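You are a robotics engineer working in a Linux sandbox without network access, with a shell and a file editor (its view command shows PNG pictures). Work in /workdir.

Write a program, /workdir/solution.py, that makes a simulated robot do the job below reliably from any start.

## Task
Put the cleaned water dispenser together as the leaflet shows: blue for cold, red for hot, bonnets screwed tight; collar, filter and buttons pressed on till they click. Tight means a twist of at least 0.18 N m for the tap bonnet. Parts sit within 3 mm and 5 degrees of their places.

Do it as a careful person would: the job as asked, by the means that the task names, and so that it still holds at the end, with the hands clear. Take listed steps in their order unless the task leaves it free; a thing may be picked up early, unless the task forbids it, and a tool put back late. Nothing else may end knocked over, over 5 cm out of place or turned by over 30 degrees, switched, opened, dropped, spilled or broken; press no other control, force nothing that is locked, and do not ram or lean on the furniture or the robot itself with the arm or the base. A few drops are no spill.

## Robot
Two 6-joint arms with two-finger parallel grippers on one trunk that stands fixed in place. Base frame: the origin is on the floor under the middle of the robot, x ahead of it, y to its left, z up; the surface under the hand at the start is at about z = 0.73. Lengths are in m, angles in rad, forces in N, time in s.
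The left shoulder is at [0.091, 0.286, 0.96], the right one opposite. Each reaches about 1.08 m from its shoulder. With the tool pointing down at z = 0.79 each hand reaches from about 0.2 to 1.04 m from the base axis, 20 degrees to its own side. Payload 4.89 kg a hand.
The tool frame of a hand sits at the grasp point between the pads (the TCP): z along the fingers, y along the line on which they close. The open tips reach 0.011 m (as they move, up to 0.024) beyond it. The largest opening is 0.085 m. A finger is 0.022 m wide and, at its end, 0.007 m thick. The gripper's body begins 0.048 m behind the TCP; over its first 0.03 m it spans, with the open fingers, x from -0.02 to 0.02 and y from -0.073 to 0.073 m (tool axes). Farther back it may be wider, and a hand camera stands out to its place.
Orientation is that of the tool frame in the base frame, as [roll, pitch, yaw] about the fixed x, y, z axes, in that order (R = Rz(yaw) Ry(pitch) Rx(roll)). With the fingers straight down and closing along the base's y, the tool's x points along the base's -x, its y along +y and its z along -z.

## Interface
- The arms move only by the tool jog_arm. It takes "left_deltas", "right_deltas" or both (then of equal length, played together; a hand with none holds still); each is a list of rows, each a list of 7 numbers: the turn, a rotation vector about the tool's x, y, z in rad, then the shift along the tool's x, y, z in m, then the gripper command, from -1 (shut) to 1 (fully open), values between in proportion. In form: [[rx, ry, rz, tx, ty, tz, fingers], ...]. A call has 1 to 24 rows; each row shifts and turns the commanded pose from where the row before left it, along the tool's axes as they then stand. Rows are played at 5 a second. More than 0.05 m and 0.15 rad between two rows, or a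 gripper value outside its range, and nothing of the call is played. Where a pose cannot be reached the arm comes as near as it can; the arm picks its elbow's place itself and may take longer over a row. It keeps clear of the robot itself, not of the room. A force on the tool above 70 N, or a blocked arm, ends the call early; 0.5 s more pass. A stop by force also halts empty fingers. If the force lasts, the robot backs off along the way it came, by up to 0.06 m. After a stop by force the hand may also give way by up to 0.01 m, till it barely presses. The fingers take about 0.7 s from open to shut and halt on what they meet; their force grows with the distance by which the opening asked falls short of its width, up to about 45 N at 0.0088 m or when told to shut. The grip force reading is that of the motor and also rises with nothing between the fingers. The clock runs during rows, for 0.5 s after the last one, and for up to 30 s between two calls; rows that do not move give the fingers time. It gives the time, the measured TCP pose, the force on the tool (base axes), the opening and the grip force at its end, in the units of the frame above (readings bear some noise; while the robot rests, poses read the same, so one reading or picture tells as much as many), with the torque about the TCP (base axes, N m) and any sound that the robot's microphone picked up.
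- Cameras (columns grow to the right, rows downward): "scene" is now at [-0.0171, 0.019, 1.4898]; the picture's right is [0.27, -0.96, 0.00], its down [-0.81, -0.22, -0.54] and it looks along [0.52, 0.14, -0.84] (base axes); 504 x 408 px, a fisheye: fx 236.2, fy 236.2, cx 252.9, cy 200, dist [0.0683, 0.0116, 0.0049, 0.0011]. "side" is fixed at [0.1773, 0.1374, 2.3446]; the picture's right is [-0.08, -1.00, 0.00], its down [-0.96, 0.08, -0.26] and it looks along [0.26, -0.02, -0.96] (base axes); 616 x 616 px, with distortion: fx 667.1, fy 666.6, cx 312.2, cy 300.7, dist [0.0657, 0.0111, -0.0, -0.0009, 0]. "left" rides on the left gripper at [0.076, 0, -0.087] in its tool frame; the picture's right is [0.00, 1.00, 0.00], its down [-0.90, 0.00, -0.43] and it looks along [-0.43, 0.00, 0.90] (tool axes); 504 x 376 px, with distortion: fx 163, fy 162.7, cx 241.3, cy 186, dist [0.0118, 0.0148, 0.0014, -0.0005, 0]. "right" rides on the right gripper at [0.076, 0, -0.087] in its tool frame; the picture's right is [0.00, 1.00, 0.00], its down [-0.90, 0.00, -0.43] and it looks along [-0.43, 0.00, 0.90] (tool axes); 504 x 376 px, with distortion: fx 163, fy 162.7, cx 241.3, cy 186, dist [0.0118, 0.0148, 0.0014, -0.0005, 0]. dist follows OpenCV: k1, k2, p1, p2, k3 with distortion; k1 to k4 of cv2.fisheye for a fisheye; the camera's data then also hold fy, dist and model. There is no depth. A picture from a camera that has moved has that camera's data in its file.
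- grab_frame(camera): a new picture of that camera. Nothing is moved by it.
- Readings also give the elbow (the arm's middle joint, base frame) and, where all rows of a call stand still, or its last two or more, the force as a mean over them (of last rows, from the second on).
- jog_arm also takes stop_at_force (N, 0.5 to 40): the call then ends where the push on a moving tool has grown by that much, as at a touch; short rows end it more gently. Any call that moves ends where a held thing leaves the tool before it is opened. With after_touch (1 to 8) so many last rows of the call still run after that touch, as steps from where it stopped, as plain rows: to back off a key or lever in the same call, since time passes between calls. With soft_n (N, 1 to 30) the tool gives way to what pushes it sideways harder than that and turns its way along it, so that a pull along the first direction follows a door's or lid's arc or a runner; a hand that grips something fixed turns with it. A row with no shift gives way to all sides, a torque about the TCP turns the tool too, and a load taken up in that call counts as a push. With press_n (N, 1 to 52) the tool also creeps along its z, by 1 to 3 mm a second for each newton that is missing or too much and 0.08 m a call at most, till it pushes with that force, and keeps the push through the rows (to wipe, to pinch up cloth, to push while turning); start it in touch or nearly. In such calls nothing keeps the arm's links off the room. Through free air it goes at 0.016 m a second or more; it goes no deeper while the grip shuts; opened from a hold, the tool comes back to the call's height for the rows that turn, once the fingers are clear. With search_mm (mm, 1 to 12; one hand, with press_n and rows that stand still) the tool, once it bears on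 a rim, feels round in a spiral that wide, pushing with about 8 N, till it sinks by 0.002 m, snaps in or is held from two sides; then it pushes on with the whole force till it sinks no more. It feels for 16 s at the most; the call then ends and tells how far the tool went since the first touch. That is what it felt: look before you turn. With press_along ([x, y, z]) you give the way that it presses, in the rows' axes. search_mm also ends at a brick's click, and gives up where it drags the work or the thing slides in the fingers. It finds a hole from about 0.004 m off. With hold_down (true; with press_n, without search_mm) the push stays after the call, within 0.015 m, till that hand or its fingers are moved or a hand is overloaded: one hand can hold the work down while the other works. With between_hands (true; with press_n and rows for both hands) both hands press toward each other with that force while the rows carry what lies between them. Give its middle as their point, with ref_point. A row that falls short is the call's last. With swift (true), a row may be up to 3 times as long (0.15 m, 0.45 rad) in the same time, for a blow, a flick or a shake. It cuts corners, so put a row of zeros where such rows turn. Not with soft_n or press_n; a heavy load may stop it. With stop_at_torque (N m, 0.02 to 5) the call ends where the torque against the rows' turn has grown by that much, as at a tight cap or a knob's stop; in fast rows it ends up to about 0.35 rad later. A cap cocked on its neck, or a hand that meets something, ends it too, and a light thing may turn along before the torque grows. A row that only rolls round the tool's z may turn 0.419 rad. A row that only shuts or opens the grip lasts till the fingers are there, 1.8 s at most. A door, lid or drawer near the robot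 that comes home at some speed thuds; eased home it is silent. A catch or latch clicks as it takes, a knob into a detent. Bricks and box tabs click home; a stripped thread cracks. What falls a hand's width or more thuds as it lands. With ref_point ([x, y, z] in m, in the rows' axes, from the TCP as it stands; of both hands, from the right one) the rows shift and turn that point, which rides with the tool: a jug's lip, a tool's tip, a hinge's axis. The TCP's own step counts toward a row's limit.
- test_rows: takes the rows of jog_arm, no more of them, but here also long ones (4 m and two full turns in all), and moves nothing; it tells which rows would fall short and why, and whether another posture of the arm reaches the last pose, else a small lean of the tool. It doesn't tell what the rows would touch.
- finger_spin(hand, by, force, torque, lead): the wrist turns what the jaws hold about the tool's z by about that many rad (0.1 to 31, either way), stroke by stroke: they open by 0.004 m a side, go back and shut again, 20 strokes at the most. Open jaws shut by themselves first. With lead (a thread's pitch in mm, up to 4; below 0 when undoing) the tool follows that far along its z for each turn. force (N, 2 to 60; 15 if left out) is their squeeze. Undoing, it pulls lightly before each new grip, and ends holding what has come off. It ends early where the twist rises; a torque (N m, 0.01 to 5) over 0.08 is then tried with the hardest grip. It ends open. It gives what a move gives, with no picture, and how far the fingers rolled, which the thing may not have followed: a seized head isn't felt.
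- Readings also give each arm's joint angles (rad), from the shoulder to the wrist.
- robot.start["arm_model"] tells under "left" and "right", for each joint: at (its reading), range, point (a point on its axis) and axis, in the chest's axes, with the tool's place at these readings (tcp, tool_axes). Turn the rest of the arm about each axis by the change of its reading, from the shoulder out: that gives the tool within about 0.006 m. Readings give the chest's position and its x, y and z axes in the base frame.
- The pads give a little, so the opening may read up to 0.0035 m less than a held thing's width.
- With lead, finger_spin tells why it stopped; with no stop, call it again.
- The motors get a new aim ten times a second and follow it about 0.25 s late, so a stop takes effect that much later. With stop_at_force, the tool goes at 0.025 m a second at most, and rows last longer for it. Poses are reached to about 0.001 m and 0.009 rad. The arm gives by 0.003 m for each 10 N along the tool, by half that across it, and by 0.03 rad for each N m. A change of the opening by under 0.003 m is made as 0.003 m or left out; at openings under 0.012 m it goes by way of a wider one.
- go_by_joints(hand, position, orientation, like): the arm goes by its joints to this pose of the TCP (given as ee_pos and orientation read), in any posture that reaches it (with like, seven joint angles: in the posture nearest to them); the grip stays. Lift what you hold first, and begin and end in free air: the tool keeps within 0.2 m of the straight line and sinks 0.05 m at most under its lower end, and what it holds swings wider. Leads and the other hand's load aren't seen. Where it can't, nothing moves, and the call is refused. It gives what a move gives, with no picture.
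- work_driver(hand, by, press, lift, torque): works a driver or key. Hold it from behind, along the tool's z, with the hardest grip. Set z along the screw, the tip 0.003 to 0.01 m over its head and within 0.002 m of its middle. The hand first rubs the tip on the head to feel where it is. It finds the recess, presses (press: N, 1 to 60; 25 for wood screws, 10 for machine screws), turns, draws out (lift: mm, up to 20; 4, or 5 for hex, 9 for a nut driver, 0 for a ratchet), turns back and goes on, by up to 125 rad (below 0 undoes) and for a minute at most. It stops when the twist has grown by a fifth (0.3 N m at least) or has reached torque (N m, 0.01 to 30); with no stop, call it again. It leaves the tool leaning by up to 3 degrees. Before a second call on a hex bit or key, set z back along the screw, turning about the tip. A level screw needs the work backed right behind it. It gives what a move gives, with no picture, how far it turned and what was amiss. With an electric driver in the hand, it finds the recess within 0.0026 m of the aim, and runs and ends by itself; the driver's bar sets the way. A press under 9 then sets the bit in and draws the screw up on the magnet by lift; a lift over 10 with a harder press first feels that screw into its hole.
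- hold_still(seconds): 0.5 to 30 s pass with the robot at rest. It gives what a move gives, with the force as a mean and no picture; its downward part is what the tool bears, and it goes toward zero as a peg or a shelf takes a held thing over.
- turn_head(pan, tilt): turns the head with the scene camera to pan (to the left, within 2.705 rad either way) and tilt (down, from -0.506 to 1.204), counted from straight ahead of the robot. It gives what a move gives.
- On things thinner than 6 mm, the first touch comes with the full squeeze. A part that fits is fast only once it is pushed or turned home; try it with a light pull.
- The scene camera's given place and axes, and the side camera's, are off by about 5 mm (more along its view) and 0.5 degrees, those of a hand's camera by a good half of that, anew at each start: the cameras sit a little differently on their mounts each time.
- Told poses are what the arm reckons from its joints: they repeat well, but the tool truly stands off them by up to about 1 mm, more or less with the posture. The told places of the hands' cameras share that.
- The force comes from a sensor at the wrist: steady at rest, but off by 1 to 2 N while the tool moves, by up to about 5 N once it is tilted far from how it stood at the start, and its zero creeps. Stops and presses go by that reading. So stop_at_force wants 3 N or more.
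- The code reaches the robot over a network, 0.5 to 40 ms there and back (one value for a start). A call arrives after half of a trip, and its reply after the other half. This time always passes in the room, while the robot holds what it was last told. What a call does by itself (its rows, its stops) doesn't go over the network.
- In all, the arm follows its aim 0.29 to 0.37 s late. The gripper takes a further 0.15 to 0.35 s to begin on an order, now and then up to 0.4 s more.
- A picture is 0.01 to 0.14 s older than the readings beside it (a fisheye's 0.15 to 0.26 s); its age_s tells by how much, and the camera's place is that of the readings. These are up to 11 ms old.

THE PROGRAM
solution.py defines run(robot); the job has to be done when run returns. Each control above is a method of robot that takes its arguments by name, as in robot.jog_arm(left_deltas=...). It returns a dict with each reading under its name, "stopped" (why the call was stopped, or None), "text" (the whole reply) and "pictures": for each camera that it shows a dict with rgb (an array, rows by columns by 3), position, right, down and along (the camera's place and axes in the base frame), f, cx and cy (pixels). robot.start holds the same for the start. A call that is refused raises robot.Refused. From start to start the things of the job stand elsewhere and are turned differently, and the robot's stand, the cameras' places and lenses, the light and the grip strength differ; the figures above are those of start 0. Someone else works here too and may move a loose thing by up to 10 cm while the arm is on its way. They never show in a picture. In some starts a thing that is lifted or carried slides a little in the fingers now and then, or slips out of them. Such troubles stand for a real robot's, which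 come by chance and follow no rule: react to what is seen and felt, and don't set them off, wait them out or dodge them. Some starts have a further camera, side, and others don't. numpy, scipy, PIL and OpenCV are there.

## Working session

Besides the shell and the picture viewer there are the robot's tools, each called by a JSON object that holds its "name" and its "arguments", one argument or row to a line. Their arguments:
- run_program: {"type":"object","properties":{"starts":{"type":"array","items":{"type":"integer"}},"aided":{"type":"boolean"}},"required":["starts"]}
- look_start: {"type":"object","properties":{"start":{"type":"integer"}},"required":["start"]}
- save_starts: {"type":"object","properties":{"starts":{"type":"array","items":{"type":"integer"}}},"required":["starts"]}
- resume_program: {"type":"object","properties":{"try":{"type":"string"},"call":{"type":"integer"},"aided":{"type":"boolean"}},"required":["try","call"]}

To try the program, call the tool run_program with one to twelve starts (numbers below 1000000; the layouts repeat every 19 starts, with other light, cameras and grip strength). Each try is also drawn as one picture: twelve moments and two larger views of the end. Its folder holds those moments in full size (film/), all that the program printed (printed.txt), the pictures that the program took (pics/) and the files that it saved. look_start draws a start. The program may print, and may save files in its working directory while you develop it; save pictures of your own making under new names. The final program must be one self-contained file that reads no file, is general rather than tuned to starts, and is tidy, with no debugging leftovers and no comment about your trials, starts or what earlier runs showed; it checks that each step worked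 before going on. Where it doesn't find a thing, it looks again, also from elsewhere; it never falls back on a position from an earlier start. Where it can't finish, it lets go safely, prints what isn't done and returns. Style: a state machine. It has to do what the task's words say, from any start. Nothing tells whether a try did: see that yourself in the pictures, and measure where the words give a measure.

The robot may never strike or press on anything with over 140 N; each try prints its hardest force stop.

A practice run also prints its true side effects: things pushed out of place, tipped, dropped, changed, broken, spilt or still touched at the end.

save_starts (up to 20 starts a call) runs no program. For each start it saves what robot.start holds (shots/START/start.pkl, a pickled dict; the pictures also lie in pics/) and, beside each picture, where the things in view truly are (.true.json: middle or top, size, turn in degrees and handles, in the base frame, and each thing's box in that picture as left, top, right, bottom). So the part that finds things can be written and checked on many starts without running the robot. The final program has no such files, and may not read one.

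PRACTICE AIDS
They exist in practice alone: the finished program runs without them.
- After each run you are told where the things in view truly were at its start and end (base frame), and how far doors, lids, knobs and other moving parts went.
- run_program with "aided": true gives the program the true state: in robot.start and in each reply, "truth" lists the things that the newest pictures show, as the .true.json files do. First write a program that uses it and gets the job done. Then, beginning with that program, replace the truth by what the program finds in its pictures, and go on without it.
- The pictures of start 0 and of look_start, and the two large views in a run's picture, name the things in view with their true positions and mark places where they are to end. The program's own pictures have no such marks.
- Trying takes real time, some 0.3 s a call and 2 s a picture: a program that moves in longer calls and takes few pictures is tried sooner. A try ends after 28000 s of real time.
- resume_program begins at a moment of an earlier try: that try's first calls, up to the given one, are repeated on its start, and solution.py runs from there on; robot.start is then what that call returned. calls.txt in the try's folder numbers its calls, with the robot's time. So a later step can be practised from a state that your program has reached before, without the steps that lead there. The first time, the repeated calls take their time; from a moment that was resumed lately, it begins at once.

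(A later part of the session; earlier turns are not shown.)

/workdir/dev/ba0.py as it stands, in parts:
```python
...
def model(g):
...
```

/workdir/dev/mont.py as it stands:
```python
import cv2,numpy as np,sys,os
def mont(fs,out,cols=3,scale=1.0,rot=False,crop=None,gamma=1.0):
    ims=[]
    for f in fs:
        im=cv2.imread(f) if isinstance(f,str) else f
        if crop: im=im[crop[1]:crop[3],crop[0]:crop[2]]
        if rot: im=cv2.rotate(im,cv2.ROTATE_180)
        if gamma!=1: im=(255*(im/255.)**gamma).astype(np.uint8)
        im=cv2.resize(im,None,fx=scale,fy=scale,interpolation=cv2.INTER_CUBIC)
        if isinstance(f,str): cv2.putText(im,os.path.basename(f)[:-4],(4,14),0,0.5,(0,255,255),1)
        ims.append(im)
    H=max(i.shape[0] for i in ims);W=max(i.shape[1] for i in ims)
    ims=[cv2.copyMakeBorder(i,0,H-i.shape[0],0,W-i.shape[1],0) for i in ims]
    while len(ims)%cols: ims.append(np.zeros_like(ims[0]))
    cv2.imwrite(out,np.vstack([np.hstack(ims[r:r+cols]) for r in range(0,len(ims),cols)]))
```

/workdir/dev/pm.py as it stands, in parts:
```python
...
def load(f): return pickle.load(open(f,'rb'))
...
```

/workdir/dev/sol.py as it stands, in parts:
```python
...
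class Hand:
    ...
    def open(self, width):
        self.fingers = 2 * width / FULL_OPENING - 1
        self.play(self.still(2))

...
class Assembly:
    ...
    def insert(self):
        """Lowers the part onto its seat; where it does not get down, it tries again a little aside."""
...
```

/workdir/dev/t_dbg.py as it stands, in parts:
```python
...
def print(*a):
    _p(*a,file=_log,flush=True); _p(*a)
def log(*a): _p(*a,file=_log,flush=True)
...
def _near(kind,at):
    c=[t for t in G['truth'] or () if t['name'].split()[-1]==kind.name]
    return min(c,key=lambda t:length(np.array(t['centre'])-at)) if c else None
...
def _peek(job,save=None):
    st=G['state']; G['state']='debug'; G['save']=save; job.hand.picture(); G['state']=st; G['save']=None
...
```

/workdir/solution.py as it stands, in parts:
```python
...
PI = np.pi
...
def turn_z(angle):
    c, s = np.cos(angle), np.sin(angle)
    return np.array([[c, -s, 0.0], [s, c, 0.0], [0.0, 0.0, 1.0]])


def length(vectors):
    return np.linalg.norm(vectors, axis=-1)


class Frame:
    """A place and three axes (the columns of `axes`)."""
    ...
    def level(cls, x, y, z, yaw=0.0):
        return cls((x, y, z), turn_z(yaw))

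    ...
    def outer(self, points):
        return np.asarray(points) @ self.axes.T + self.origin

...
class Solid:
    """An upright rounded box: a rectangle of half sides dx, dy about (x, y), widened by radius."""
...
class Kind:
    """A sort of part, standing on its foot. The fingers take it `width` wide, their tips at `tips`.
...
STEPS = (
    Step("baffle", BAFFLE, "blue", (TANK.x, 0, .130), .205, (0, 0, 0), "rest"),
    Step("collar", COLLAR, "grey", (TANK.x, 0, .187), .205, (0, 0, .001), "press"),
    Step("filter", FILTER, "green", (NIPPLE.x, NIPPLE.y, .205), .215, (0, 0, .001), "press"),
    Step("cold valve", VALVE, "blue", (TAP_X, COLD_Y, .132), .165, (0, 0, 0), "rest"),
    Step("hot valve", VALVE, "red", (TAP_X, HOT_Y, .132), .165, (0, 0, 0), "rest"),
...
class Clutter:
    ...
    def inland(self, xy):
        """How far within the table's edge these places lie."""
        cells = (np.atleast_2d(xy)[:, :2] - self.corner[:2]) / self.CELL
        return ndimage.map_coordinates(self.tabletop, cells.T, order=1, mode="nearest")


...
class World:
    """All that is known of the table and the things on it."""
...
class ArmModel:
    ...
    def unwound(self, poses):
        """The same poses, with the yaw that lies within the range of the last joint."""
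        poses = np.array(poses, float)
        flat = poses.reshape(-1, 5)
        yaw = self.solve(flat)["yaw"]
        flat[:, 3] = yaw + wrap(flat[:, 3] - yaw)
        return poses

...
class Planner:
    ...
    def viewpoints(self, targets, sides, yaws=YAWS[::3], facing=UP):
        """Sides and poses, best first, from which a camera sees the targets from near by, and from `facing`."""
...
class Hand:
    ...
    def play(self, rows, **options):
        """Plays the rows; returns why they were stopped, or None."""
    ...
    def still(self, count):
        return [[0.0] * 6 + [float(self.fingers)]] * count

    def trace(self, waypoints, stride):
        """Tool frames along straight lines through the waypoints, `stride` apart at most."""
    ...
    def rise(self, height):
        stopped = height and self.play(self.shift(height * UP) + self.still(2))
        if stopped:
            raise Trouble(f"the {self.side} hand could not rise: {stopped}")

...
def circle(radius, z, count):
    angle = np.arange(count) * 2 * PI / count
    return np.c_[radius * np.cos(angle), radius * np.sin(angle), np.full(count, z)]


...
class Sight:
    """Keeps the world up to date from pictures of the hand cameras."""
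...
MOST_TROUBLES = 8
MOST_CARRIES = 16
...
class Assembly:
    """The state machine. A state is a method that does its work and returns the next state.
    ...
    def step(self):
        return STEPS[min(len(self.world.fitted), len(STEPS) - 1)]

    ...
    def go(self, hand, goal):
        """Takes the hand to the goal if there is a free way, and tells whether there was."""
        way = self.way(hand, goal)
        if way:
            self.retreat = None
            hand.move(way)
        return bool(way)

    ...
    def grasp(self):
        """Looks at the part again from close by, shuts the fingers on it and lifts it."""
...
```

```bash
cd /workdir && sed -n 370,436p solution.py; ls dev; cat dev/mk.sh dev/build.py; head -c 1500 runs/049_start223/calls.txt
```

```text
def chain(a, b, count):
    return np.linspace(np.asarray(a, float), np.asarray(b, float), count)


@functools.lru_cache(maxsize=64)
def hand_spheres(opening):
    """Rows of x, y, z, radius, slack in the tool frame. The pads' slack lets them come closer to things."""
    pad, tip = opening / 2, tip_depth(opening)
    joint = np.array([pad + .0075, tip - .0445])
    knuckle = joint + (.018, -.0065)
    swing = 0.57 - np.arcsin((pad - .0057) / .0575)
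    crank = np.array([.0306 + .0318 * np.cos(swing), -.0835 + .0318 * np.sin(swing)])
    links = ((chain((pad + .0005, tip), (pad + .007, tip), 2), (-.011, .011), 0.0, .003),
             (chain((pad + .004, tip - .004), (pad + .004, tip - .036), 5), (-.007, 0, .007), .004, .003),
             (chain((pad + .007, tip - .018), knuckle, 5), (-.007, .007), .0055, .001),
             (chain(knuckle, crank, 7)[1:], (-.0075, .0075), .006, 0.0),
             (chain(crank, (.0306, -.0835), 3)[1:], (-.008, .008), .008, 0.0),
             (chain(joint, (.0132, -.0775), 5)[:-1], (-.0135, .0135), .006, 0.0))
    fingers = [(x, side * y, z, radius, slack) for line, across, radius, slack in links
               for y, z in line for x in across for side in (-1, 1)]
    body = [(0, y, -.068, .021) for y in (-.022, 0, .022)] + [(0, y, -.10, .033) for y in (-.012, .012)]
    body += [(0, 0, -.125, .042), (0, 0, -.16, .046), (0, 0, -.20, .048), (0, 0, -.235, .05), (0, 0, -.265, .05),
             (.082, -.006, -.10, .024), (.082, .006, -.10, .024), (.055, 0, -.115, .017),
             (-.043, -.005, -.098, .02), (-.043, .005, -.098, .02), (-.043, 0, -.112, .022)]
    return np.array(fingers + [(*sphere, 0.0) for sphere in body])


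def part_spheres(kind, frame):
    """Spheres round a part whose foot has this frame."""
    spheres = []
    for solid in kind.solids:
        radius = min(solid.radius + solid.dx, max((solid.z1 - solid.z0) / 2, .005))
        rims = solid.corners[32::2] if solid.radius + solid.dy > 2 * radius else np.zeros((1, 3))
        rims = rims - np.sign(rims) * radius * 0.7
        for z in np.arange(solid.z0, solid.z1, 1.5 * radius) + min(radius, (solid.z1 - solid.z0) / 2):
            for share in (1.0, 0.4) if solid.dy else (1.0,):
                spheres += [(*frame.outer((x, y * share, min(z, solid.z1))), radius * 1.2, 0.0) for x, y, _ in rims]
    return np.array(spheres)


class ArmModel:
    """Inverse kinematics and the room that the links take, for the posture with the elbow up."""

    def __init__(self, model, chest):
        points, tcp = np.array(model["point"]), np.array(model["tcp"])
        self.base = np.array(chest) + points[0]
        self.inward = -np.sign(self.base[1])
        across = np.array(model["axis"][1])
        along = [p - across * (p @ across) for p in points - points[0]]
        self.upper, self.fore = length(along[3]), length(along[4] - along[3])
        self.offset = (points[5] - points[0]) @ across
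        self.link = abs((points[6] - points[5]) @ model["axis"][5])
        self.tool = abs((tcp - points[5]) @ model["axis"][6])

    def solve(self, poses):
        """Joint angles and places for each pose, and its `ease`: the least room to a limit, in rad."""
        axes = tool_axes(poses)
        wrist = poses[:, :3] - self.tool * axes[:, :, 2]
        to = wrist - self.base
        radial = np.sqrt(np.maximum(to[:, 0] ** 2 + to[:, 1] ** 2 - self.offset ** 2, 1e-6))
        heading = np.arctan2(to[:, 1], to[:, 0]) - np.arctan2(self.offset, radial)
        ahead = np.stack([np.cos(heading), np.sin(heading), 0 * heading], -1)
        across = np.cross(UP, ahead)
        link = np.cross(axes[:, :, 2], across)
        square = length(link)
        link /= np.maximum(square, 1e-6)[:, None]
acc.py
ba0.py
bias.py
build.py
ds.py
ed.py
final.py
from.sh
keep.sh
lay.py
lg.sh
m1.py
m10.py
m11.py
m12.py
m13.py
m14.py
m15.py
m16.py
m2.py
m3.py
m4.py
m5.py
m6.py
m7.py
m8.py
m9.py
mc.py
mc2.py
mc3.py
mk.sh
mont.py
offline.py
pl.py
pm.py
reg.py
sol.py
st.py
t_collect.py
t_dbg.py
t_from.py
t_inj.py
t_lib.py
t_pan.py
t_plates.py
t_rec.py
t_res.py
t_resume.py
t_top.py
t_truth.py
unused.py
vis0.py
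vlib.py
x_lib.py
#!/bin/bash
# mk.sh [injection table]
cd /workdir
if [ -n "$1" ]; then python - "$1" <<'P'
import sys; open('tmp/inj.py','w').write(open('dev/t_inj.py').read().replace('@FLIP@',sys.argv[1]))
P
python dev/build.py dev/t_dbg.py tmp/inj.py; else python dev/build.py dev/t_dbg.py; fi
python -c "import ast;ast.parse(open('solution.py').read())"
import glob,sys
parts=sorted(glob.glob('/workdir/src/*.py'))
src=''.join(open(f).read() for f in parts)
extra=''.join(open(f).read() for f in sys.argv[1:])
open('/workdir/solution.py','w').write(src+('\n\n'+extra if extra else ''))
open('/workdir/dev/sol.py','w').write(src)
1 0.2 s test_rows
2 4.2 s jog_arm
3 4.2 s test_rows
4 8.8 s jog_arm
5 8.8 s grab_frame
6 8.9 s test_rows
7 12.7 s jog_arm
8 12.7 s grab_frame
9 12.7 s test_rows
10 18.2 s jog_arm
11 19.0 s jog_arm
12 19.0 s grab_frame
13 19.0 s test_rows
14 22.8 s jog_arm
15 22.8 s grab_frame
16 22.8 s test_rows
17 28.3 s jog_arm
18 29.1 s jog_arm
19 29.1 s grab_frame
20 29.1 s test_rows
21 32.9 s jog_arm
22 32.9 s grab_frame
23 33.0 s test_rows
24 37.6 s jog_arm
25 37.6 s test_rows
26 40.4 s jog_arm
27 40.4 s grab_frame
28 40.5 s test_rows
29 44.3 s jog_arm
30 44.3 s grab_frame
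31 44.3 s test_rows
32 49.7 s jog_arm
33 50.6 s jog_arm
34 50.6 s grab_frame
35 50.6 s test_rows
36 54.4 s jog_arm
37 54.4 s grab_frame
38 54.4 s test_rows
39 59.9 s jog_arm
40 60.7 s jog_arm
41 60.7 s grab_frame
42 60.7 s test_rows
43 64.5 s jog_arm
44 64.5 s grab_frame
45 66.4 s test_rows
46 71.8 s jog_arm
47 72.8 s jog_arm
48 72.8 s grab_frame
49 72.9 s test_rows
50 76.3 s jog_arm
51 76.3 s grab_frame
52 76.4 s test_rows
53 81.0 s jog_arm
54 81.0 s grab_frame
55 81.1 s test_rows
56 86.5 s jog_arm
57 88.8 s jog_arm
58 88.8 s test_rows
59 94.4 s jog_arm
60 96.7 s jog_arm
61 96.7 s grab_frame
62 96.7 s test_rows
63 101.3 s jog_arm
64 101.3 s grab_frame
65 101.4 s test_rows
66 104.8 s jog_arm
67 104.8 s grab_frame
68 120.0 s jog_arm
69 120.0 s test_rows
70 125.5 s jog_arm
71 127.3 s jog_arm
72 128.3 s jog_arm
73 128.3 s grab_frame
74 129.8 s jog_arm
75 131.6 s jog_arm
76 133.7 s jog_arm
77 135.7 s jog_arm
78 137.7 s jo
```

```bash
cd /workdir && for f in runs/*/printed.txt; do if grep -q -E "^(drip pan|grille|collar): it slipped" $f; then echo "$(dirname $f | cut -d/ -f2): $(grep -E '^(drip pan|grille|collar):|Not done|put together' $f | cut -c1-50 | tr '\n' '|' | cut -c1-330)"; fi; done; cat dev/t_inj.py; cat dev/t_plates.py; cat dev/t_dbg.py
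```

```text
026_start158: collar: it slipped out of the fingers|grille: it slipped out of the fingers|The dispenser is put together.|
027_start175: collar: it slipped out of the fingers|grille: it is not seen on its seat|grille: it is not seen on its seat|grille: it is not seen on its seat|grille: it is not seen on its seat|grille: it is not seen on its seat|grille: it is not seen on its seat|grille: it is not seen on its seat|grille: it is not seen on its seat|grille: it i
030_start181: drip pan: it slipped out of the fingers|The dispenser is put together.|
039_start200: drip pan: it slipped out of the fingers|The dispenser is put together.|
039_start208: drip pan: it slipped out of the fingers|grille: it slipped out of the fingers|The dispenser is put together.|
040_start202: collar: it slipped out of the fingers|grille: it slipped out of the fingers|The dispenser is put together.|
040_start207: drip pan: it slipped out of the fingers|The dispenser is put together.|
040_start210: drip pan: it slipped out of the fingers|drip pan: it does not find the rail|The dispenser is put together.|
045_start203: grille: it slipped out of the fingers|grille: it slipped out of the fingers|grille: it slipped out of the fingers|The dispenser is put together.|
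047_start213: collar: it slipped out of the fingers|drip pan: it slipped out of the fingers|The dispenser is put together.|
047_start214: collar: it slipped out of the fingers|The dispenser is put together.|
048_start213: drip pan: it slipped out of the fingers|drip pan: it does not go down between the rails|Not done: drip pan, grille, baffle, collar, filter|
049_start223: drip pan: it slipped out of the fingers|drip pan: it is not seen on its seat|drip pan: the part is no longer where it was|drip pan: the part is no longer where it was|drip pan: the part is not in sight|drip pan: the part is no longer where it was|drip pan: the part is not in sight|drip pan: the part is not in sight|drip pan: the
049_start224: grille: it slipped out of the fingers|grille: it slipped out of the fingers|The dispenser is put together.|
049_start228: drip pan: it slipped out of the fingers|The dispenser is put together.|

# ---- practice only: provoke falls to exercise the recovery
_rng=np.random.default_rng(int(_time.time()*1000)%2**31); INJ=dict(done=set(),blind=False)
FLIP=[]; DROP=[]; TAB=@FLIP@
_run2=run
def run(robot):
    b=[t['centre'] for t in robot.start['truth'] if 'baffle' in t['name']]
    for xy,(f,d) in TAB.items():
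        if b and length(np.array(b[0][:2])-xy)<.004: FLIP[:]=f; DROP[:]=d
    log('INJ',FLIP,DROP); _run2(robot)
_choose=Assembly.choose
def choose(self):
    lab=self.step.label
    if lab in FLIP and lab not in INJ['done']:
        INJ['done'].add(lab); INJ['blind']=True; log('INJ flip',lab)
        for p in self.world.loose:
            if p.kind is self.step.kind and p.colour==self.step.colour: p.swap_ends()
    if INJ['blind'] and self.part and self.part.kind is self.step.kind and self.plan.spot and self.plan.spot.tilt<.1 and self.part.frame.tilt<.1:
        INJ['blind']=False; log('INJ flipped')
        for p in self.world.loose:
            if p.kind is self.step.kind and p.frame.tilt>3: p.swap_ends(); p.frame.origin[0]+=0
    return _choose(self)
Assembly.choose=choose
_ff=Sight.find_foot
def find_foot(self,view,part):
    if not INJ['blind']: _ff(self,view,part)
Sight.find_foot=find_foot
_carry=Assembly.carry
def carry(self):
    lab=self.step.label
    if lab in DROP and lab not in INJ['done']:
        INJ['done'].add(lab); h=self.hand; p=h.pose; p[4]+=_rng.choice([-1,1])*_rng.uniform(.1,.6)*(abs(p[4])<.5); p[2]+=_rng.uniform(0,.04)
        self.go(h,p); log('INJ drop',lab,'from',round(self.carried.frame.origin[2]-.73,3)); w=h.width; h.open(min(w+.012,.085)); h.play(h.still(5)); h.shut(); raise Slip('dropped on purpose')
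    return _carry(self)
Assembly.carry=carry

_ALL=STEPS; STEPS=_ALL[11:]+_ALL[:11]
_bodies=World.bodies
World.bodies=lambda self,without=None: _bodies(self,without)+([(s.kind,self.seat(s)) for s in _ALL[1:11]] if self.dispenser and self.loose else [])
_adv=Assembly.advance
def _advance(self):
    nxt=_adv(self)
    return self.finish if len(self.world.fitted)==2 else nxt
_advance.__name__='advance'; Assembly.advance=_advance
MOST_TROUBLES=1
import pickle, time as _time
np.set_printoptions(precision=1,suppress=True,linewidth=170)
_p=print; _log=open('log.txt','w'); G=dict(truth=None,n=0,state='',job=None,t0=_time.process_time())
def print(*a):
    _p(*a,file=_log,flush=True); _p(*a)
def log(*a): _p(*a,file=_log,flush=True)
def _picture(self):
    r=self.link.robot.grab_frame(camera=self.side); p=r['pictures'][self.side]; G['truth']=r.get('truth'); G['D']=_dtruth() or G.get('D'); G['n']+=1; job=G['job']
    if G['state']!='debug' or G.get('save'):
        pickle.dump({'pic':dict(p,rgb=cv2.imencode('.jpg',p['rgb'][...,::-1],[cv2.IMWRITE_JPEG_QUALITY,97,cv2.IMWRITE_JPEG_SAMPLING_FACTOR,cv2.IMWRITE_JPEG_SAMPLING_FACTOR_444])[1]),'truth':G['truth'],'mounts':job.sight.mounts,'woods':job.sight.woods,'dispenser':job.world.dispenser and (job.world.dispenser.origin,job.world.dispenser.axes),
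                 'held':job.held and (job.held.origin,job.held.axes),'fitted':len(job.world.fitted),'loose':[(q.kind.name,q.colour,q.frame.origin,q.frame.axes) for q in job.world.loose],
                 'read':{k:v for k,v in self.link.reply.items() if k not in('pictures','truth','arm_model')}},open(f"{G['n']:03d}_{G.get('save') or G['state']}_{job.step.kind.name}.pkl",'wb'))
    return p
Hand.picture=_picture
def _near(kind,at):
    c=[t for t in G['truth'] or () if t['name'].split()[-1]==kind.name]
    return min(c,key=lambda t:length(np.array(t['centre'])-at)) if c else None
def _dtruth():
    for t in G['truth'] or ():
        if 'dispenser' in t['name']:
            a=np.radians(t['yaw'])-PI/2; c=t['centre']; return Frame.level(c[0]-.045*np.cos(a),c[1]-.045*np.sin(a),0.73,a)
def _peek(job,save=None):
    st=G['state']; G['state']='debug'; G['save']=save; job.hand.picture(); G['state']=st; G['save']=None
def _dump(job,tag):
    w=job.world; F=lambda f:f and (f.origin,f.axes)
    pickle.dump(dict(field=np.packbits(w.clutter.field<0),tabletop=w.clutter.tabletop.astype(np.float16),sides=w.sides,dispenser=F(w.dispenser),fitted=len(w.fitted),loose=[(q.kind.name,q.colour,*F(q.frame)) for q in w.loose],
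       poses={s:h.pose for s,h in job.hands.items()},held=F(job.held),start={k:job.link.robot.start[k] for k in('arm_model','chest position')}),open(f"world_{G['n']:03d}_{tag}.pk",'wb'))
def DEBUG(tag,*a,job=None,part=None):
    job=G['job']=job or G['job']; aided='truth' in job.link.robot.start
    if tag=='state':
        last,G['state']=G['state'],a[0]; t=round(job.link.reply['time'])
        if last=='search':
            _dump(job,'search'); D=_dtruth()
            log('SEARCHED t',t,'views',len(job.views),'parts',len(job.world.loose),'D err',D and D.inner(job.world.dispenser.origin)*1e3,[f'{q.kind.name[:3]}{round(np.degrees(q.frame.tilt)) or ""} {q.score:.2f}' for q in job.world.loose],{s:m*1e3 for s,m in job.sight.mounts.items()},[w*100 for w in job.sight.woods.values()])
        if a[0]=='inspect': pl=job.plan; log(job.step.label,'t',t,'cpu',round(_time.process_time()-G['t0']),pl.side,'cost',round(pl.cost,1),'lean',round(np.degrees(pl.pick[4])),round(np.degrees(pl.place[4])),f'SPOT {job.part.kind.name} {job.part.middle[:2]*100} tilt {np.degrees(job.part.frame.tilt):.0f} -> {pl.spot.origin[:2]*100} tilt {np.degrees(pl.spot.tilt):.0f} w {pl.grasp.width*1e3:.0f}' if pl.spot else '')
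        if a[0]=='choose' and last=='set_down' and job.carries in(2,5): _dump(job,'choose')
        if a[0]=='recover': _dump(job,'recover'); log('   in',last,'call',G['calls'],'pic',G['n'],'at t',t,'D',job.world.dispenser and job.world.dispenser.inner(job.hand.pose[:3])*1e3,'w',job.hand.width,job.link.sounds[-1:])
    elif tag=='follow':
        t=_near(part.kind,part.middle)
        log('   follow',*a[1:],'err',t and (part.middle-t['centre'])@job.hand.frame.axes*1e3,t and t['tilt'] or '')
    elif tag in('held','aligned'):
        if aided:
            _peek(job,tag); c=job.carried; t=_near(c.kind,c.middle); D=_dtruth()
            if t: log('  ',tag,'true-believed (tool)',(t['centre']-c.middle)@job.hand.frame.axes*1e3,'tilt',t['tilt'],'true off seat (D)',(D.inner(t['centre'])-job.step.seat-job.step.short)[:2]*1e3 if D and tag=='aligned' else '')
    elif tag=='done':
        if aided:
            _peek(job,tag); k=job.step.kind; at=job.world.seat(job.step).origin+k.height/2*UP; t=_near(k,at); D=_dtruth()
            log('   DONE',t and D and (D.inner(t['centre'])-job.step.seat-k.height/2*UP)*1e3,'tilt',t and t['tilt'],job.link.sounds[job.quiet:])
    elif tag=='peek':
        if aided:
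            _peek(job); G['D']=_dtruth() or G.get('D') or job.world.dispenser; S=G['D']@Frame.level(TAP_X,0,.004); g=_near(GRILLE,S.origin); p=_near(PAN,S.origin)
            if g and p: log('      grille-pan',(np.array(g['centre'])-p['centre']-(0,0,.014))@S.axes*1e3*(1,job.near_end,1),'tilt',g['tilt'],'yaw',(g['yaw']-p['yaw']+90)%180-90,'pan-seat',S.inner(p['centre'])[:2]*1e3*(1,job.near_end),'believed',S.inner(job.world.dispenser.outer((TAP_X,0,0)))[:2]*1e3*(1,job.near_end))
    elif tag=='no route':
        _dump(job,'noroute'); log('   no route',a[0],a[1]*1e3,a[2]*1e3)
    else: log('  ',tag,*a)
_call=Link.call; _T0=_time.time()
class Watchdog(BaseException): pass
def _guarded(self,control,**k):
    G['calls']=G.get('calls',0)+1
    if G['calls']>1800 or G.get('n',0)>500: raise Watchdog('too long')
    return _call(self,control,**k)
Link.call=_guarded
_run=run
def run(robot):
    try: _run(robot)
    except Watchdog: print('WATCHDOG')
```

```bash
cd /workdir && ls runs/049_start223/pics | tail -150 | tr '\n' ' ' | cut -c1-2500; echo; cat dev/t_top.py | head -80; cat dev/offline.py | head -60; cat dev/vlib.py | head -60; cat dev/t_from.py
```

```text
335_right.json 335_right.png 342_right.json 342_right.png 348_right.json 348_right.png 365_right.json 365_right.png 373_right.json 373_right.png 389_right.json 389_right.png 392_right.json 392_right.png 396_right.json 396_right.png 399_right.json 399_right.png 402_right.json 402_right.png 405_right.json 405_right.png 411_left.json 411_left.png 414_left.json 414_left.png 418_left.json 418_left.png 421_left.json 421_left.png 424_left.json 424_left.png 427_left.json 427_left.png 434_left.json 434_left.png 438_left.json 438_left.png 444_left.json 444_left.png 454_left.json 454_left.png 458_left.json 458_left.png 461_left.json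 461_left.png 467_left.json 467_left.png 477_left.json 477_left.png 481_left.json 481_left.png 486_left.json 486_left.png 492_left.json 492_left.png 497_left.json 497_left.png 503_left.json 503_left.png 506_left.json 506_left.png 512_left.json 512_left.png 521_left.json 521_left.png 531_right.json 531_right.png 536_right.json 536_right.png 542_right.json 542_right.png 608_left.json 608_left.png 616_right.json 616_right.png 623_right.json 623_right.png 630_right.json 630_right.png 692_right.json 692_right.png 700_left.json 700_left.png 704_left.json 704_left.png 711_left.json 711_left.png 727_left.json 727_left.png 731_left.json 731_left.png 734_left.json 734_left.png 740_left.json 740_left.png 755_left.json 755_left.png 760_left.json 760_left.png 766_left.json 766_left.png 779_left.json 779_left.png 782_left.json 782_left.png 786_left.json 786_left.png 790_left.json 790_left.png 794_left.json 794_left.png 797_left.json 797_left.png 802_right.json 802_right.png 805_right.json 805_right.png 809_right.json 809_right.png 812_right.json 812_right.png 816_right.json 816_right.png 819_right.json 819_right.png 825_left.json 825_left.png 829_left.json 829_left.png 832_left.json 832_left.png 840_right.json 840_right.png 848_left.json 848_left.png 851_left.json 851_left.png 896_left.json 896_left.png 899_left.json 899_left.png 943_left.json 943_left.png 946_left.json 946_left.png 990_left.json 990_left.png 993_left.json 993_left.png 


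# ---- practice only: let parts fall on the dispenser to exercise the recovery
import os as _os
_rng=np.random.default_rng(int.from_bytes(_os.urandom(4),'little')); _dropped=set()
_carry=Assembly.carry
def carry(self):
    lab=self.step.label
    if self.step.kind.radius<.02 and self.part.kind is self.step.kind and lab not in _dropped:
        _dropped.add(lab)
        if _rng.random()<.4:
            h=self.hand; D=self.world.dispenser; top=_rng.random()<.55
            for _ in range(60):
                at=(_rng.choice([-1,1])*_rng.uniform(.05,.08),_rng.choice([-1,1])*_rng.uniform(.05,.08),.205+_rng.uniform(.015,.03)) if top else (_rng.uniform(.13,.18),_rng.uniform(-.06,.06),_rng.uniform(.02,.04))
                p=h.pose; p[3]=_rng.uniform(-PI,PI); p[4]=_rng.uniform(-.7,.7) if top else _rng.uniform(.5,1.1)
                p[:3]=D.outer(at)-tool_axes(p)@self.held.origin; p=h.model.unwound(p)
                if self.planner.examine(h.side,p,h.width+.012,part_spheres(self.part.kind,self.held),self.part)[0][0]>.005 and self.go(h,p):
                    log('INJ drop',lab,'top' if top else 'ledge',np.array(at)*1e3); self.bound_for_seat=True; w=h.width; h.open(min(w+.012,.085)); h.play(h.still(8)); self.held=None; self.retreat=None; h.rise(.02)
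                    _peek(self); t=_near(self.step.kind,D.outer(at)); log('    lies',t and D.inner(t['centre'])*1e3,t and t['tilt'])
                    raise Slip('dropped on purpose')
    return _carry(self)
Assembly.carry=carry
from sol import *
from lay import truth
import pickle,time,sys
np.set_printoptions(precision=3,suppress=True,linewidth=170)
KN={'baffle':BAFFLE,'collar':COLLAR,'filter':FILTER,'valve':VALVE,'spring':SPRING,'bonnet':BONNET,'button':BUTTON,'pan':PAN,'grille':GRILLE}
PARK={'left':np.array([.40,.40,1.22,0,0]),'right':np.array([.40,-.40,1.22,0,0])}
def world_from_truth(T):
    w=World(0.73); w.clutter=Clutter(0.73)
    for t in T:
        n=t['name'].split()[-1]; c=t['centre']; yaw=np.radians(t['yaw'])
        if n=='dispenser':
            a=yaw-PI/2; w.dispenser=Frame.level(c[0]-.045*np.cos(a),c[1]-.045*np.sin(a),0.73,a)
        elif n in KN: w.loose.append(Part(KN[n],'',Frame.level(c[0],c[1],0.73,yaw+PI/2)))
    C=w.clutter; G=np.stack(np.meshgrid(*[np.arange(n) for n in C.SHAPE],indexing='ij'),-1)*C.CELL+C.corner
    occ=np.zeros(C.SHAPE,bool)
    for t in T:
        if t['name']=='leaflet':
            L=Frame.level(*t['centre'][:2],0.73,np.radians(t['yaw'])).inner(G)
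            occ|=(abs(L[...,0])<.215)&(abs(L[...,1])<.1)&(L[...,2]<np.minimum(.272,(L[...,1]+.1)/.16*.265+.02))
    D=w.dispenser.inner(G); occ|=(abs(D[...,0]+.23)<.06)&(abs(D[...,1]-.52)<.11)&(D[...,2]<.05)
    C.fill(occ); top=(abs(D[...,0,0]+.045)<.33)&(abs(D[...,0,1])<.7)
    C.tabletop=ndimage.distance_transform_edt(top)*C.CELL
    y=w.dispenser.origin[1]; w.sides=(min(-.6,y-.7),max(.6,y+.7))
    return w
if __name__=='__main__':
  for s in map(int,sys.argv[1:]):
    st=pickle.load(open(f'/workdir/shots/{s}/start.pkl','rb'))
    A={h:ArmModel(st['arm_model'][h],st['chest position']) for h in ('left','right')}
    w=world_from_truth(truth(s)); P=Planner(w,A,PARK); print('START',s,w.dispenser.origin)
    for step in STEPS:
        t0=time.time(); parts=[p for p in w.loose if p.kind is step.kind]
        if step.kind in (VALVE,BUTTON): parts=parts[:1]
        if not parts: print('  missing',step.label); w.fitted.append(step); continue
        for leg in range(3):
            c=next(P.carries(step,parts),None)
            if c is None: print('  NONE',step.label,parts[0].frame.origin); part=parts[0]; break
            c,part=c; k=step.kind
            load=part_spheres(k,tool_frame(c.pick).inverse()@part.frame)
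            t1=time.time()
            r1=P.route(c.side,PARK[c.side],raised(c.pick,.06),taking_width(c.grasp),None,part)
            r2=P.route(c.side,raised(c.pick,.06),raised(c.place,.06 if c.spot else standoff(step)),c.grasp.width,load,part)
            print(f'  {step.label:12s}{c.side:6s}cost {c.cost:.1f} lean {np.degrees(c.grasp.lean):.0f} pick',c.pick[:2],f'{np.degrees(c.pick[3]):.0f} place {np.degrees(c.place[3]):.0f}','SPOT' if c.spot else '',c.spot.origin[:2] if c.spot else '','routes',r1 and len(r1),r2 and len(r2),f't {t1-t0:.1f} {time.time()-t1:.1f}')
            if not c.spot: break
            part.frame=c.spot; t0=time.time()
        w.loose.remove(part); w.fitted.append(step)
    w.fitted.pop(); t0=time.time(); n=P.nudges(w.dispenser.outer((.144+.016+.025+.005,0,.030)),.024); print('  nudges',len(n),[(s,(p[:3]).round(3),np.degrees(p[3:]).round()) for s,p in n[:2]],time.time()-t0)
from sol import *
import pickle,glob,os,time,sys
from mont import mont
from lay import truth
np.set_printoptions(precision=2,suppress=True,linewidth=170)
_W={}
def woods(f):
    d=os.path.dirname(f)
    if d not in _W:
        S=Sight(World(.73,None)); _W[d]=S.woods; S.find_wood([load_view(g,S.mounts) for g in sorted(glob.glob(d+'/*_survey_*.pkl'))[:12]])
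    return _W[d]
def load_view(f,mounts):
    d=pickle.load(open(f,'rb')); p=d['pic']; r=d['read']; p['rgb']=cv2.imdecode(p['rgb'],1)[...,::-1]
    side=min(('left','right'),key=lambda h:length(np.array(r[h+'_ee_pos'])-p['position']))
    tool=Frame(r[side+'_ee_pos'],Rotation.from_euler('xyz',r[side+'_orientation']).as_matrix())
    v=View(p,tool,r[side+'_gripper_width'],mounts[side],woods(f)[side]); v.side=side; v.truth=d.get('truth'); v.name=os.path.basename(f)[:-4]; v.tool=tool; v.read=r
    return v
def load_run(d,pat='*'):
    mounts={h:np.zeros(6) for h in ('left','right')}
    return [load_view(f,mounts) for f in sorted(glob.glob(f'/workdir/runs/{d}/{pat}.pkl'))],mounts
def bgr(v): return v.rgb[...,::-1].astype(np.uint8).copy()
def outline(im,mask,col):
    c,_=cv2.findContours((mask>0.5).astype(np.uint8),cv2.RETR_LIST,cv2.CHAIN_APPROX_NONE); cv2.drawContours(im,c,-1,col,1); return im
def show(ims,cols,scale=1.0): mont(ims,'/workdir/tmp/a.png',cols,scale)
KN={k.name:k for k in (BAFFLE,COLLAR,FILTER,VALVE,SPRING,BONNET,BUTTON,PAN,GRILLE)}
def load2(f):
    """view, world, sight as they were in the run"""
    d=pickle.load(open(f,'rb')); v=load_view(f,d['mounts']); w=World(.73,None); w.dispenser=d['dispenser'] and Frame(*d['dispenser']); w.fitted=list(STEPS[:d['fitted']])
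    w.loose=[Part(KN[n],c,Frame(o,a)) for n,c,o,a in d['loose']]; v.held=d['held'] and Frame(*d['held']); v.step=STEPS[min(d['fitted'],12)]
    S=Sight(w); S.mounts=d['mounts']; return v,w,S
def tnear(v,kind,at):
    c=[t for t in v.truth or () if t['name'].split()[-1]==kind.name]
    return min(c,key=lambda t:length(np.array(t['centre'])-at)) if c else None
def target(v,w):
    return min([p for p in w.loose if p.kind is v.step.kind and p.colour==v.step.colour],key=lambda p:length(p.middle-v.tool.origin))
def crop(v,at,r,size=250,layer=None,solids=(),gamma=1.0,text=None):
    c=v.project(np.asarray(at,float)); im=bgr(v) if layer is None else cv2.cvtColor((v.layers[layer]*255).astype(np.uint8),cv2.COLOR_GRAY2BGR)
    k=size/(2*r); M=np.array([[k,0,size/2-k*c[0]],[0,k,size/2-k*c[1]]]); im=cv2.warpAffine(im,M,(size,size),flags=cv2.INTER_CUBIC)
    if gamma!=1: im=(255*(im/255.)**gamma).astype(np.uint8)
    for frame,sos,col in solids:
        for so in sos: cv2.polylines(im,[cv2.convexHull(np.round((v.project(frame.outer(so.corners))@M[:,:2]+M[:,2])*4).astype(np.int32))],True,col,1,cv2.LINE_AA,2)
    if text: cv2.putText(im,text,(3,13),0,.42,(0,255,0))
    return im
def load_world(f):
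    d=pickle.load(open(f,'rb')); C=Clutter(.73); C.fill(np.unpackbits(d['field'])[:np.prod(C.SHAPE)].reshape(C.SHAPE)>0,d['tabletop']>0); F=lambda x:x and Frame(*x)
    w=World(.73,C,F(d['dispenser']),[Part(KN[n],c,Frame(o,a)) for n,c,o,a in d['loose']],list(STEPS[:d['fitted']]),d['sides'])
    P=Planner(w,{s:ArmModel(d['start']['arm_model'][s],d['start']['chest position']) for s in PARKING},PARKING); return w,P,d

# ---- practice only: go on from a later step
ARM0={'left': {'at': [-0.22969, 0.19548, 0.0, 1.55579, 1.75126, 1.5708, -0.22951], 'range': [[-2.96706, 2.96706], [-1.65806, 1.95477], [0.0, 0.0], [0.03491, 2.86234], [-1.15192, 4.76475], [-2.96706, 2.96706], [-3.05433, 3.05433]], 'point': [[0.06, 0.42, 0.0], [0.0914, 0.2856, 0.0], [0.0914, 0.2856, 0.0], [0.142, 0.432, 0.4169], [0.5175, 0.5198, 0.3465], [0.5464, 0.3961, 0.3465], [0.6438, 0.4189, 0.2466]], 'axis': [[0.0, 0.0, -1.0], [-0.2277, 0.9737, 0.0], [0.0, 0.0, 0.0], [-0.2277, 0.9737, 0.0], [0.2277, -0.9737, 0.0], [0.9737, 0.2277, 0.0001], [-0.0001, 0.0, 1.0]], 'slides': [0.0, 0.0, 0.0, 0.0, 0.0, 0.0, 0.0], 'tcp': [0.6438, 0.4189, 0.1045], 'tool_axes': [[-1.0, -0.0001, -0.0001], [-0.0001, 1.0, 0.0], [0.0001, 0.0, -1.0]]}, 'right': {'at': [0.3173, 0.1693, 0.0, 1.58616, 1.75702, 1.57062, 0.31556], 'range': [[-2.96706, 2.96706], [-1.65806, 1.95477], [0.0, 0.0], [0.03491, 2.86234], [-1.15192, 4.76475], [-2.96706, 2.96706], [-3.05433, 3.05433]], 'point': [[0.06, -0.42, 0.0], [0.017, -0.2889, 0.0], [0.017, -0.2889, 0.0], [0.1259, -0.391, 0.4189], [0.492, -0.2708, 0.347], [0.4524, -0.1501, 0.347], [0.5475, -0.1189, 0.2471]], 'axis': [[0.0, 0.0, 1.0], [-0.312, 0.9501, 0.0], [0.0, 0.0, 0.0], [-0.312, 0.9501, 0.0], [0.312, -0.9501, 0.0], [-0.9501, -0.312, -0.0015], [0.0014, 0.0006, -1.0]], 'slides': [0.0, 0.0, 0.0, 0.0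, 0.0, 0.0, 0.0], 'tcp': [0.5477, -0.1188, 0.1051], 'tool_axes': [[-1.0, -0.0017, -0.0014], [-0.0017, 1.0, 0.0006], [0.0014, 0.0006, -1.0]]}}
_oi=Assembly.__init__
def _init(self,robot):
    robot.start.setdefault('arm_model',ARM0); _oi(self,robot)
Assembly.__init__=_init
_fd=Sight.find_dispenser
def _find(self,views):
    _fd(self,views); self.world.fitted=self.world.fitted or list(STEPS[:@N@])
Sight.find_dispenser=_find
```

```bash
cd /workdir && grep -h -A1 "slipped out" logs/*.txt | grep -v "^--" | paste - - | cut -c1-200 | sed 's/: it slipped out of the fingers//' | grep -E "pan|grille|collar" | head -30; sed -n 745,782p runs/049_start223/calls.txt | tr '\n' ';'
```

```text
grille	   in grasp call 733 pic 242 at t 2406 D [ 25.8 431.5  63.9] w 0.0272 ['heard: snap']
drip pan	   in carry call 631 pic 176 at t 1787 D [109.4 284.1  89.5] w 0.0 ['heard: snap']
grille	   in carry call 745 pic 215 at t 2115 D [ 79.6 232.   91.1] w 0.0396 ['heard: snap']
drip pan	   in grasp call 719 pic 214 at t 2037 D [ 195.6 -293.8   76.7] w 0.0 ['heard: snap']
collar	   in carry call 58 pic 29 at t 203 D [-164.4  365.6  184.4] w 0.0 []
grille	   in carry call 526 pic 152 at t 1551 D [109.  225.4  96.2] w 0.0 ['heard: snap']
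collar	   in grasp call 70 pic 29 at t 237 D [-123.   394.7   96.2] w 0.0 []
collar	   in grasp call 70 pic 29 at t 257 D [-133.7  284.6   98.7] w 0.0 []
collar	   in carry call 62 pic 29 at t 203 D [-107.2  423.5  239. ] w 0.0 ['heard: thud']
grille	   in carry call 457 pic 121 at t 1272 D [102.9 134.2 318.5] w 0.0 ['heard: thud']
drip pan	   in carry call 490 pic 118 at t 1398 D [ 111.2 -258.2  157.4] w 0.0 ['heard: snap']
drip pan	   in carry call 383 pic 99 at t 1048 D [ 127.7 -254.3  134.4] w 0.0 ['heard: snap']
grille	   in carry call 233 pic 73 at t 2454 D [-134.3  250.5   54.8] w 0.0 ['heard: snap']
grille	   in carry call 267 pic 87 at t 2556 D [141.9 244.2 124.6] w 0.0191 ['heard: snap']
grille	   in carry call 303 pic 101 at t 2665 D [164.6  81.6  77.3] w 0.0223 ['heard: snap']
drip pan	   in carry call 62 pic 24 at t 217 D [-239.    19.5  264. ] w 0.0 ['heard: thud']
745 1426.3 s test_rows;746 1429.5 s jog_arm;747 1429.5 s grab_frame;748 1429.6 s test_rows;749 1435.0 s jog_arm;750 1435.8 s jog_arm;751 1435.8 s grab_frame;752 1435.8 s test_rows;753 1438.7 s jog_arm;754 1438.7 s grab_frame;755 1438.7 s test_rows;756 1444.1 s jog_arm;757 1444.9 s jog_arm;758 1444.9 s grab_frame;759 1444.9 s test_rows;760 1448.2 s jog_arm;761 1448.2 s grab_frame;762 1450.7 s test_rows;763 1454.9 s jog_arm;764 1454.9 s test_rows;765 1460.4 s jog_arm;766 1465.2 s jog_arm;767 1465.2 s grab_frame;768 1465.7 s test_rows;769 1471.2 s jog_arm;770 1476.4 s jog_arm;771 1476.4 s grab_frame;772 1476.8 s test_rows;773 1481.6 s jog_arm;774 1481.6 s grab_frame;775 1482.2 s test_rows;776 1487.6 s jog_arm;777 1490.2 s jog_arm;778 1490.3 s test_rows;779 1495.7 s jog_arm;780 1499.7 s jog_arm;781 1499.7 s grab_frame;782 1501.4 s test_rows;
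```

```bash
cd /workdir && cat > dev/m17.py <<'E'
import sys,glob,json,cv2,numpy as np
sys.path.insert(0,'dev')
from mont import mont
at=np.array([0.699,0.371,0.759]); ims=[]
for f in sorted(glob.glob('runs/049_start223/pics/*_left.json'),key=lambda f:int(f.split('/')[-1].split('_')[0])):
    n=int(f.split('/')[-1].split('_')[0])
    if n<775 or n>1100: continue
    d=json.load(open(f)); A=np.array([d['right'],d['down'],d['along']]); l=A@(at-d['position'])
    if l[2]<.05: continue
    c=l[:2]/l[2]*d['f']+(d['cx'],d['cy']); dist=np.linalg.norm(l)
    if not(30<c[0]<470 and 20<c[1]<260) or dist>.5: continue
    r=.11*d['f']/l[2]; k=300/(2*r); M=np.array([[k,0,150-k*c[0]],[0,k,150-k*c[1]]])
    im=cv2.warpAffine(cv2.imread(f[:-4]+'png'),M,(300,300),flags=cv2.INTER_CUBIC); im=(255*(im/255.)**.7).astype(np.uint8)
    cv2.putText(im,f'{n} {np.round(d["position"]-at,2)}',(3,13),0,.42,(0,255,0)); ims.append(im)
print(len(ims)); mont(ims[:16],'tmp/a.png',4,1)
E
python dev/m17.py
```

```text
6
```

View /workdir/tmp/a.png

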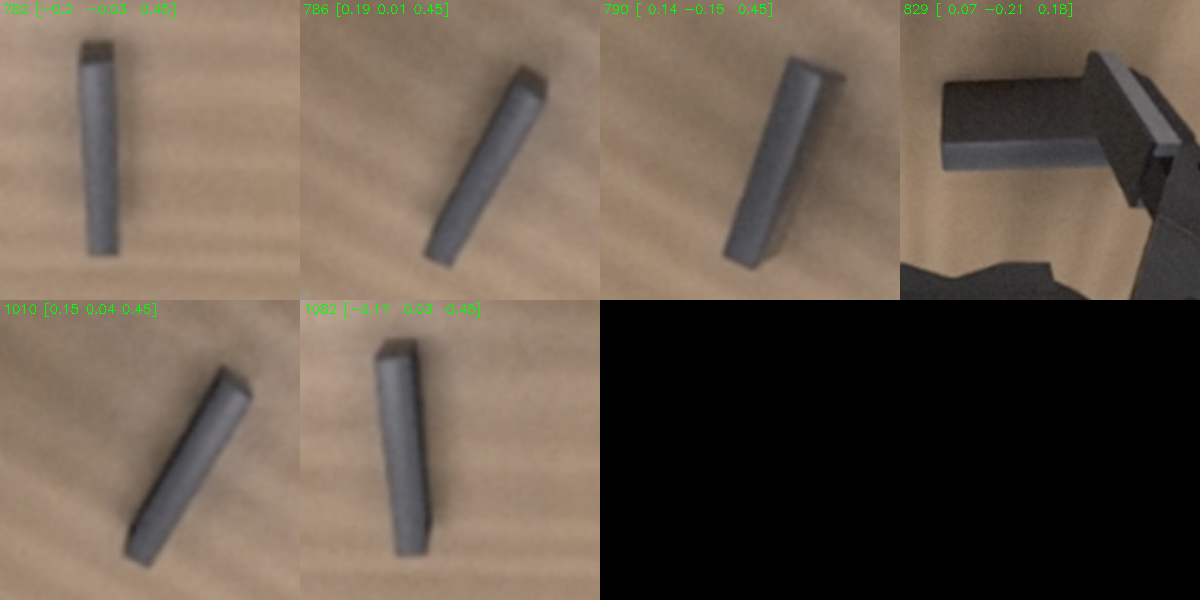

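```bash
cd /workdir && cat > dev/t_drop.py <<'E'


# ---- practice only: how do the large parts land?
import os as _os
_rng=np.random.default_rng(int.from_bytes(_os.urandom(4),'little'))
_ALL=STEPS; STEPS=(_ALL[11],_ALL[12],_ALL[1],_ALL[0])+_ALL[2:11]; _N=Counter(); MOST_CARRIES=99; MOST_TROUBLES=3
_bodies=World.bodies
World.bodies=lambda self,without=None: [(p.kind,p.frame) for p in self.loose if p is not without]
def _next(self):
    self.world.fitted.append(self.step); self.carries=0; self.bound_for_seat=False
    return self.finish if len(self.world.fitted)==3 else self.choose
def carry(self):
    h=self.hand; kind=self.part.kind; self.retreat=None
    if kind is not self.step.kind: return _carry(self)
    frames=h.trace(self.route,.025); D=self.world.dispenser
    ok=[i for i,f in enumerate(frames) if length((f@self.held).origin[:2]-D.outer((.04,0,0))[:2])>.23 and self.world.clutter.inland((f@self.held).origin)[0]>.1]
    n=int(_rng.choice(ok)) if ok else 0
    rows=h.rows(frames[:n+2])+h.still(4); w=h.width; hgt=(frames[n]@self.held).origin[2]-.73
    for k in range(max(n-1,0),len(rows)): rows[k]=rows[k][:6]+[2*min(w+_rng.uniform(.005,.007),.085)/.085-1]
    at=(frames[n]@self.held).origin
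    try: h.play(rows)
    except Slip: pass
    h.fingers=rows[-1][6]; self.held=None
    h.open(min(w+.02,.085)); h.rise(.06); h.open(.085); _N[kind]+=1
    self.world.loose.remove(self.part)
    t=None
    for p in ([at[0],at[1],1.1,0,0],[at[0]+.1,at[1],1.15,0,0],[at[0],at[1],1.15,2,0]):
        if self.go(h,h.model.unwound(p)):
            _peek(self); t=_near(kind,at)
            if t: break
    log('DROP',kind.name,'w',round(w*1e3),'lean',round(np.degrees(self.plan.grasp.lean)),'h',round(hgt*1e3),'->',t and (np.round(t['centre'],3).tolist(),t['tilt']))
    if not t: return _next(self)
    c=np.array(t['centre'])
    if t['tilt']>3 or c[2]>.765:
        log('   ',t)
        for k in range(6):
            face=turn_z(k*PI/3)@(.7,0,.7)
            for side,pose in self.planner.viewpoints(c+circle(.04,.03,8),[h.side],facing=face)[:2]:
                if self.go(h,pose): _peek(self,'fallen'); break
        self.part.frame=Frame.level(c[0],c[1],.73); self.part.kind=Kind('x',(Solid(0,.08,.08),),0,0); self.part.colour='none'; self.world.loose.append(self.part)
        return _next(self)
    self.part.frame=Frame.level(c[0],c[1],.73,np.radians(t['yaw'])+PI/2); self.world.loose.append(self.part); self.carries=0
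    return self.choose if _N[kind]<6 else _next(self)
_carry=Assembly.carry; Assembly.carry=carry
Sight.gone=lambda self,view,part: False
E
python dev/build.py dev/t_dbg.py dev/t_drop.py && python -c "import ast;ast.parse(open('solution.py').read())"; rm -rf runs/049_start223/pics.bak
```

```text
(no output)
```

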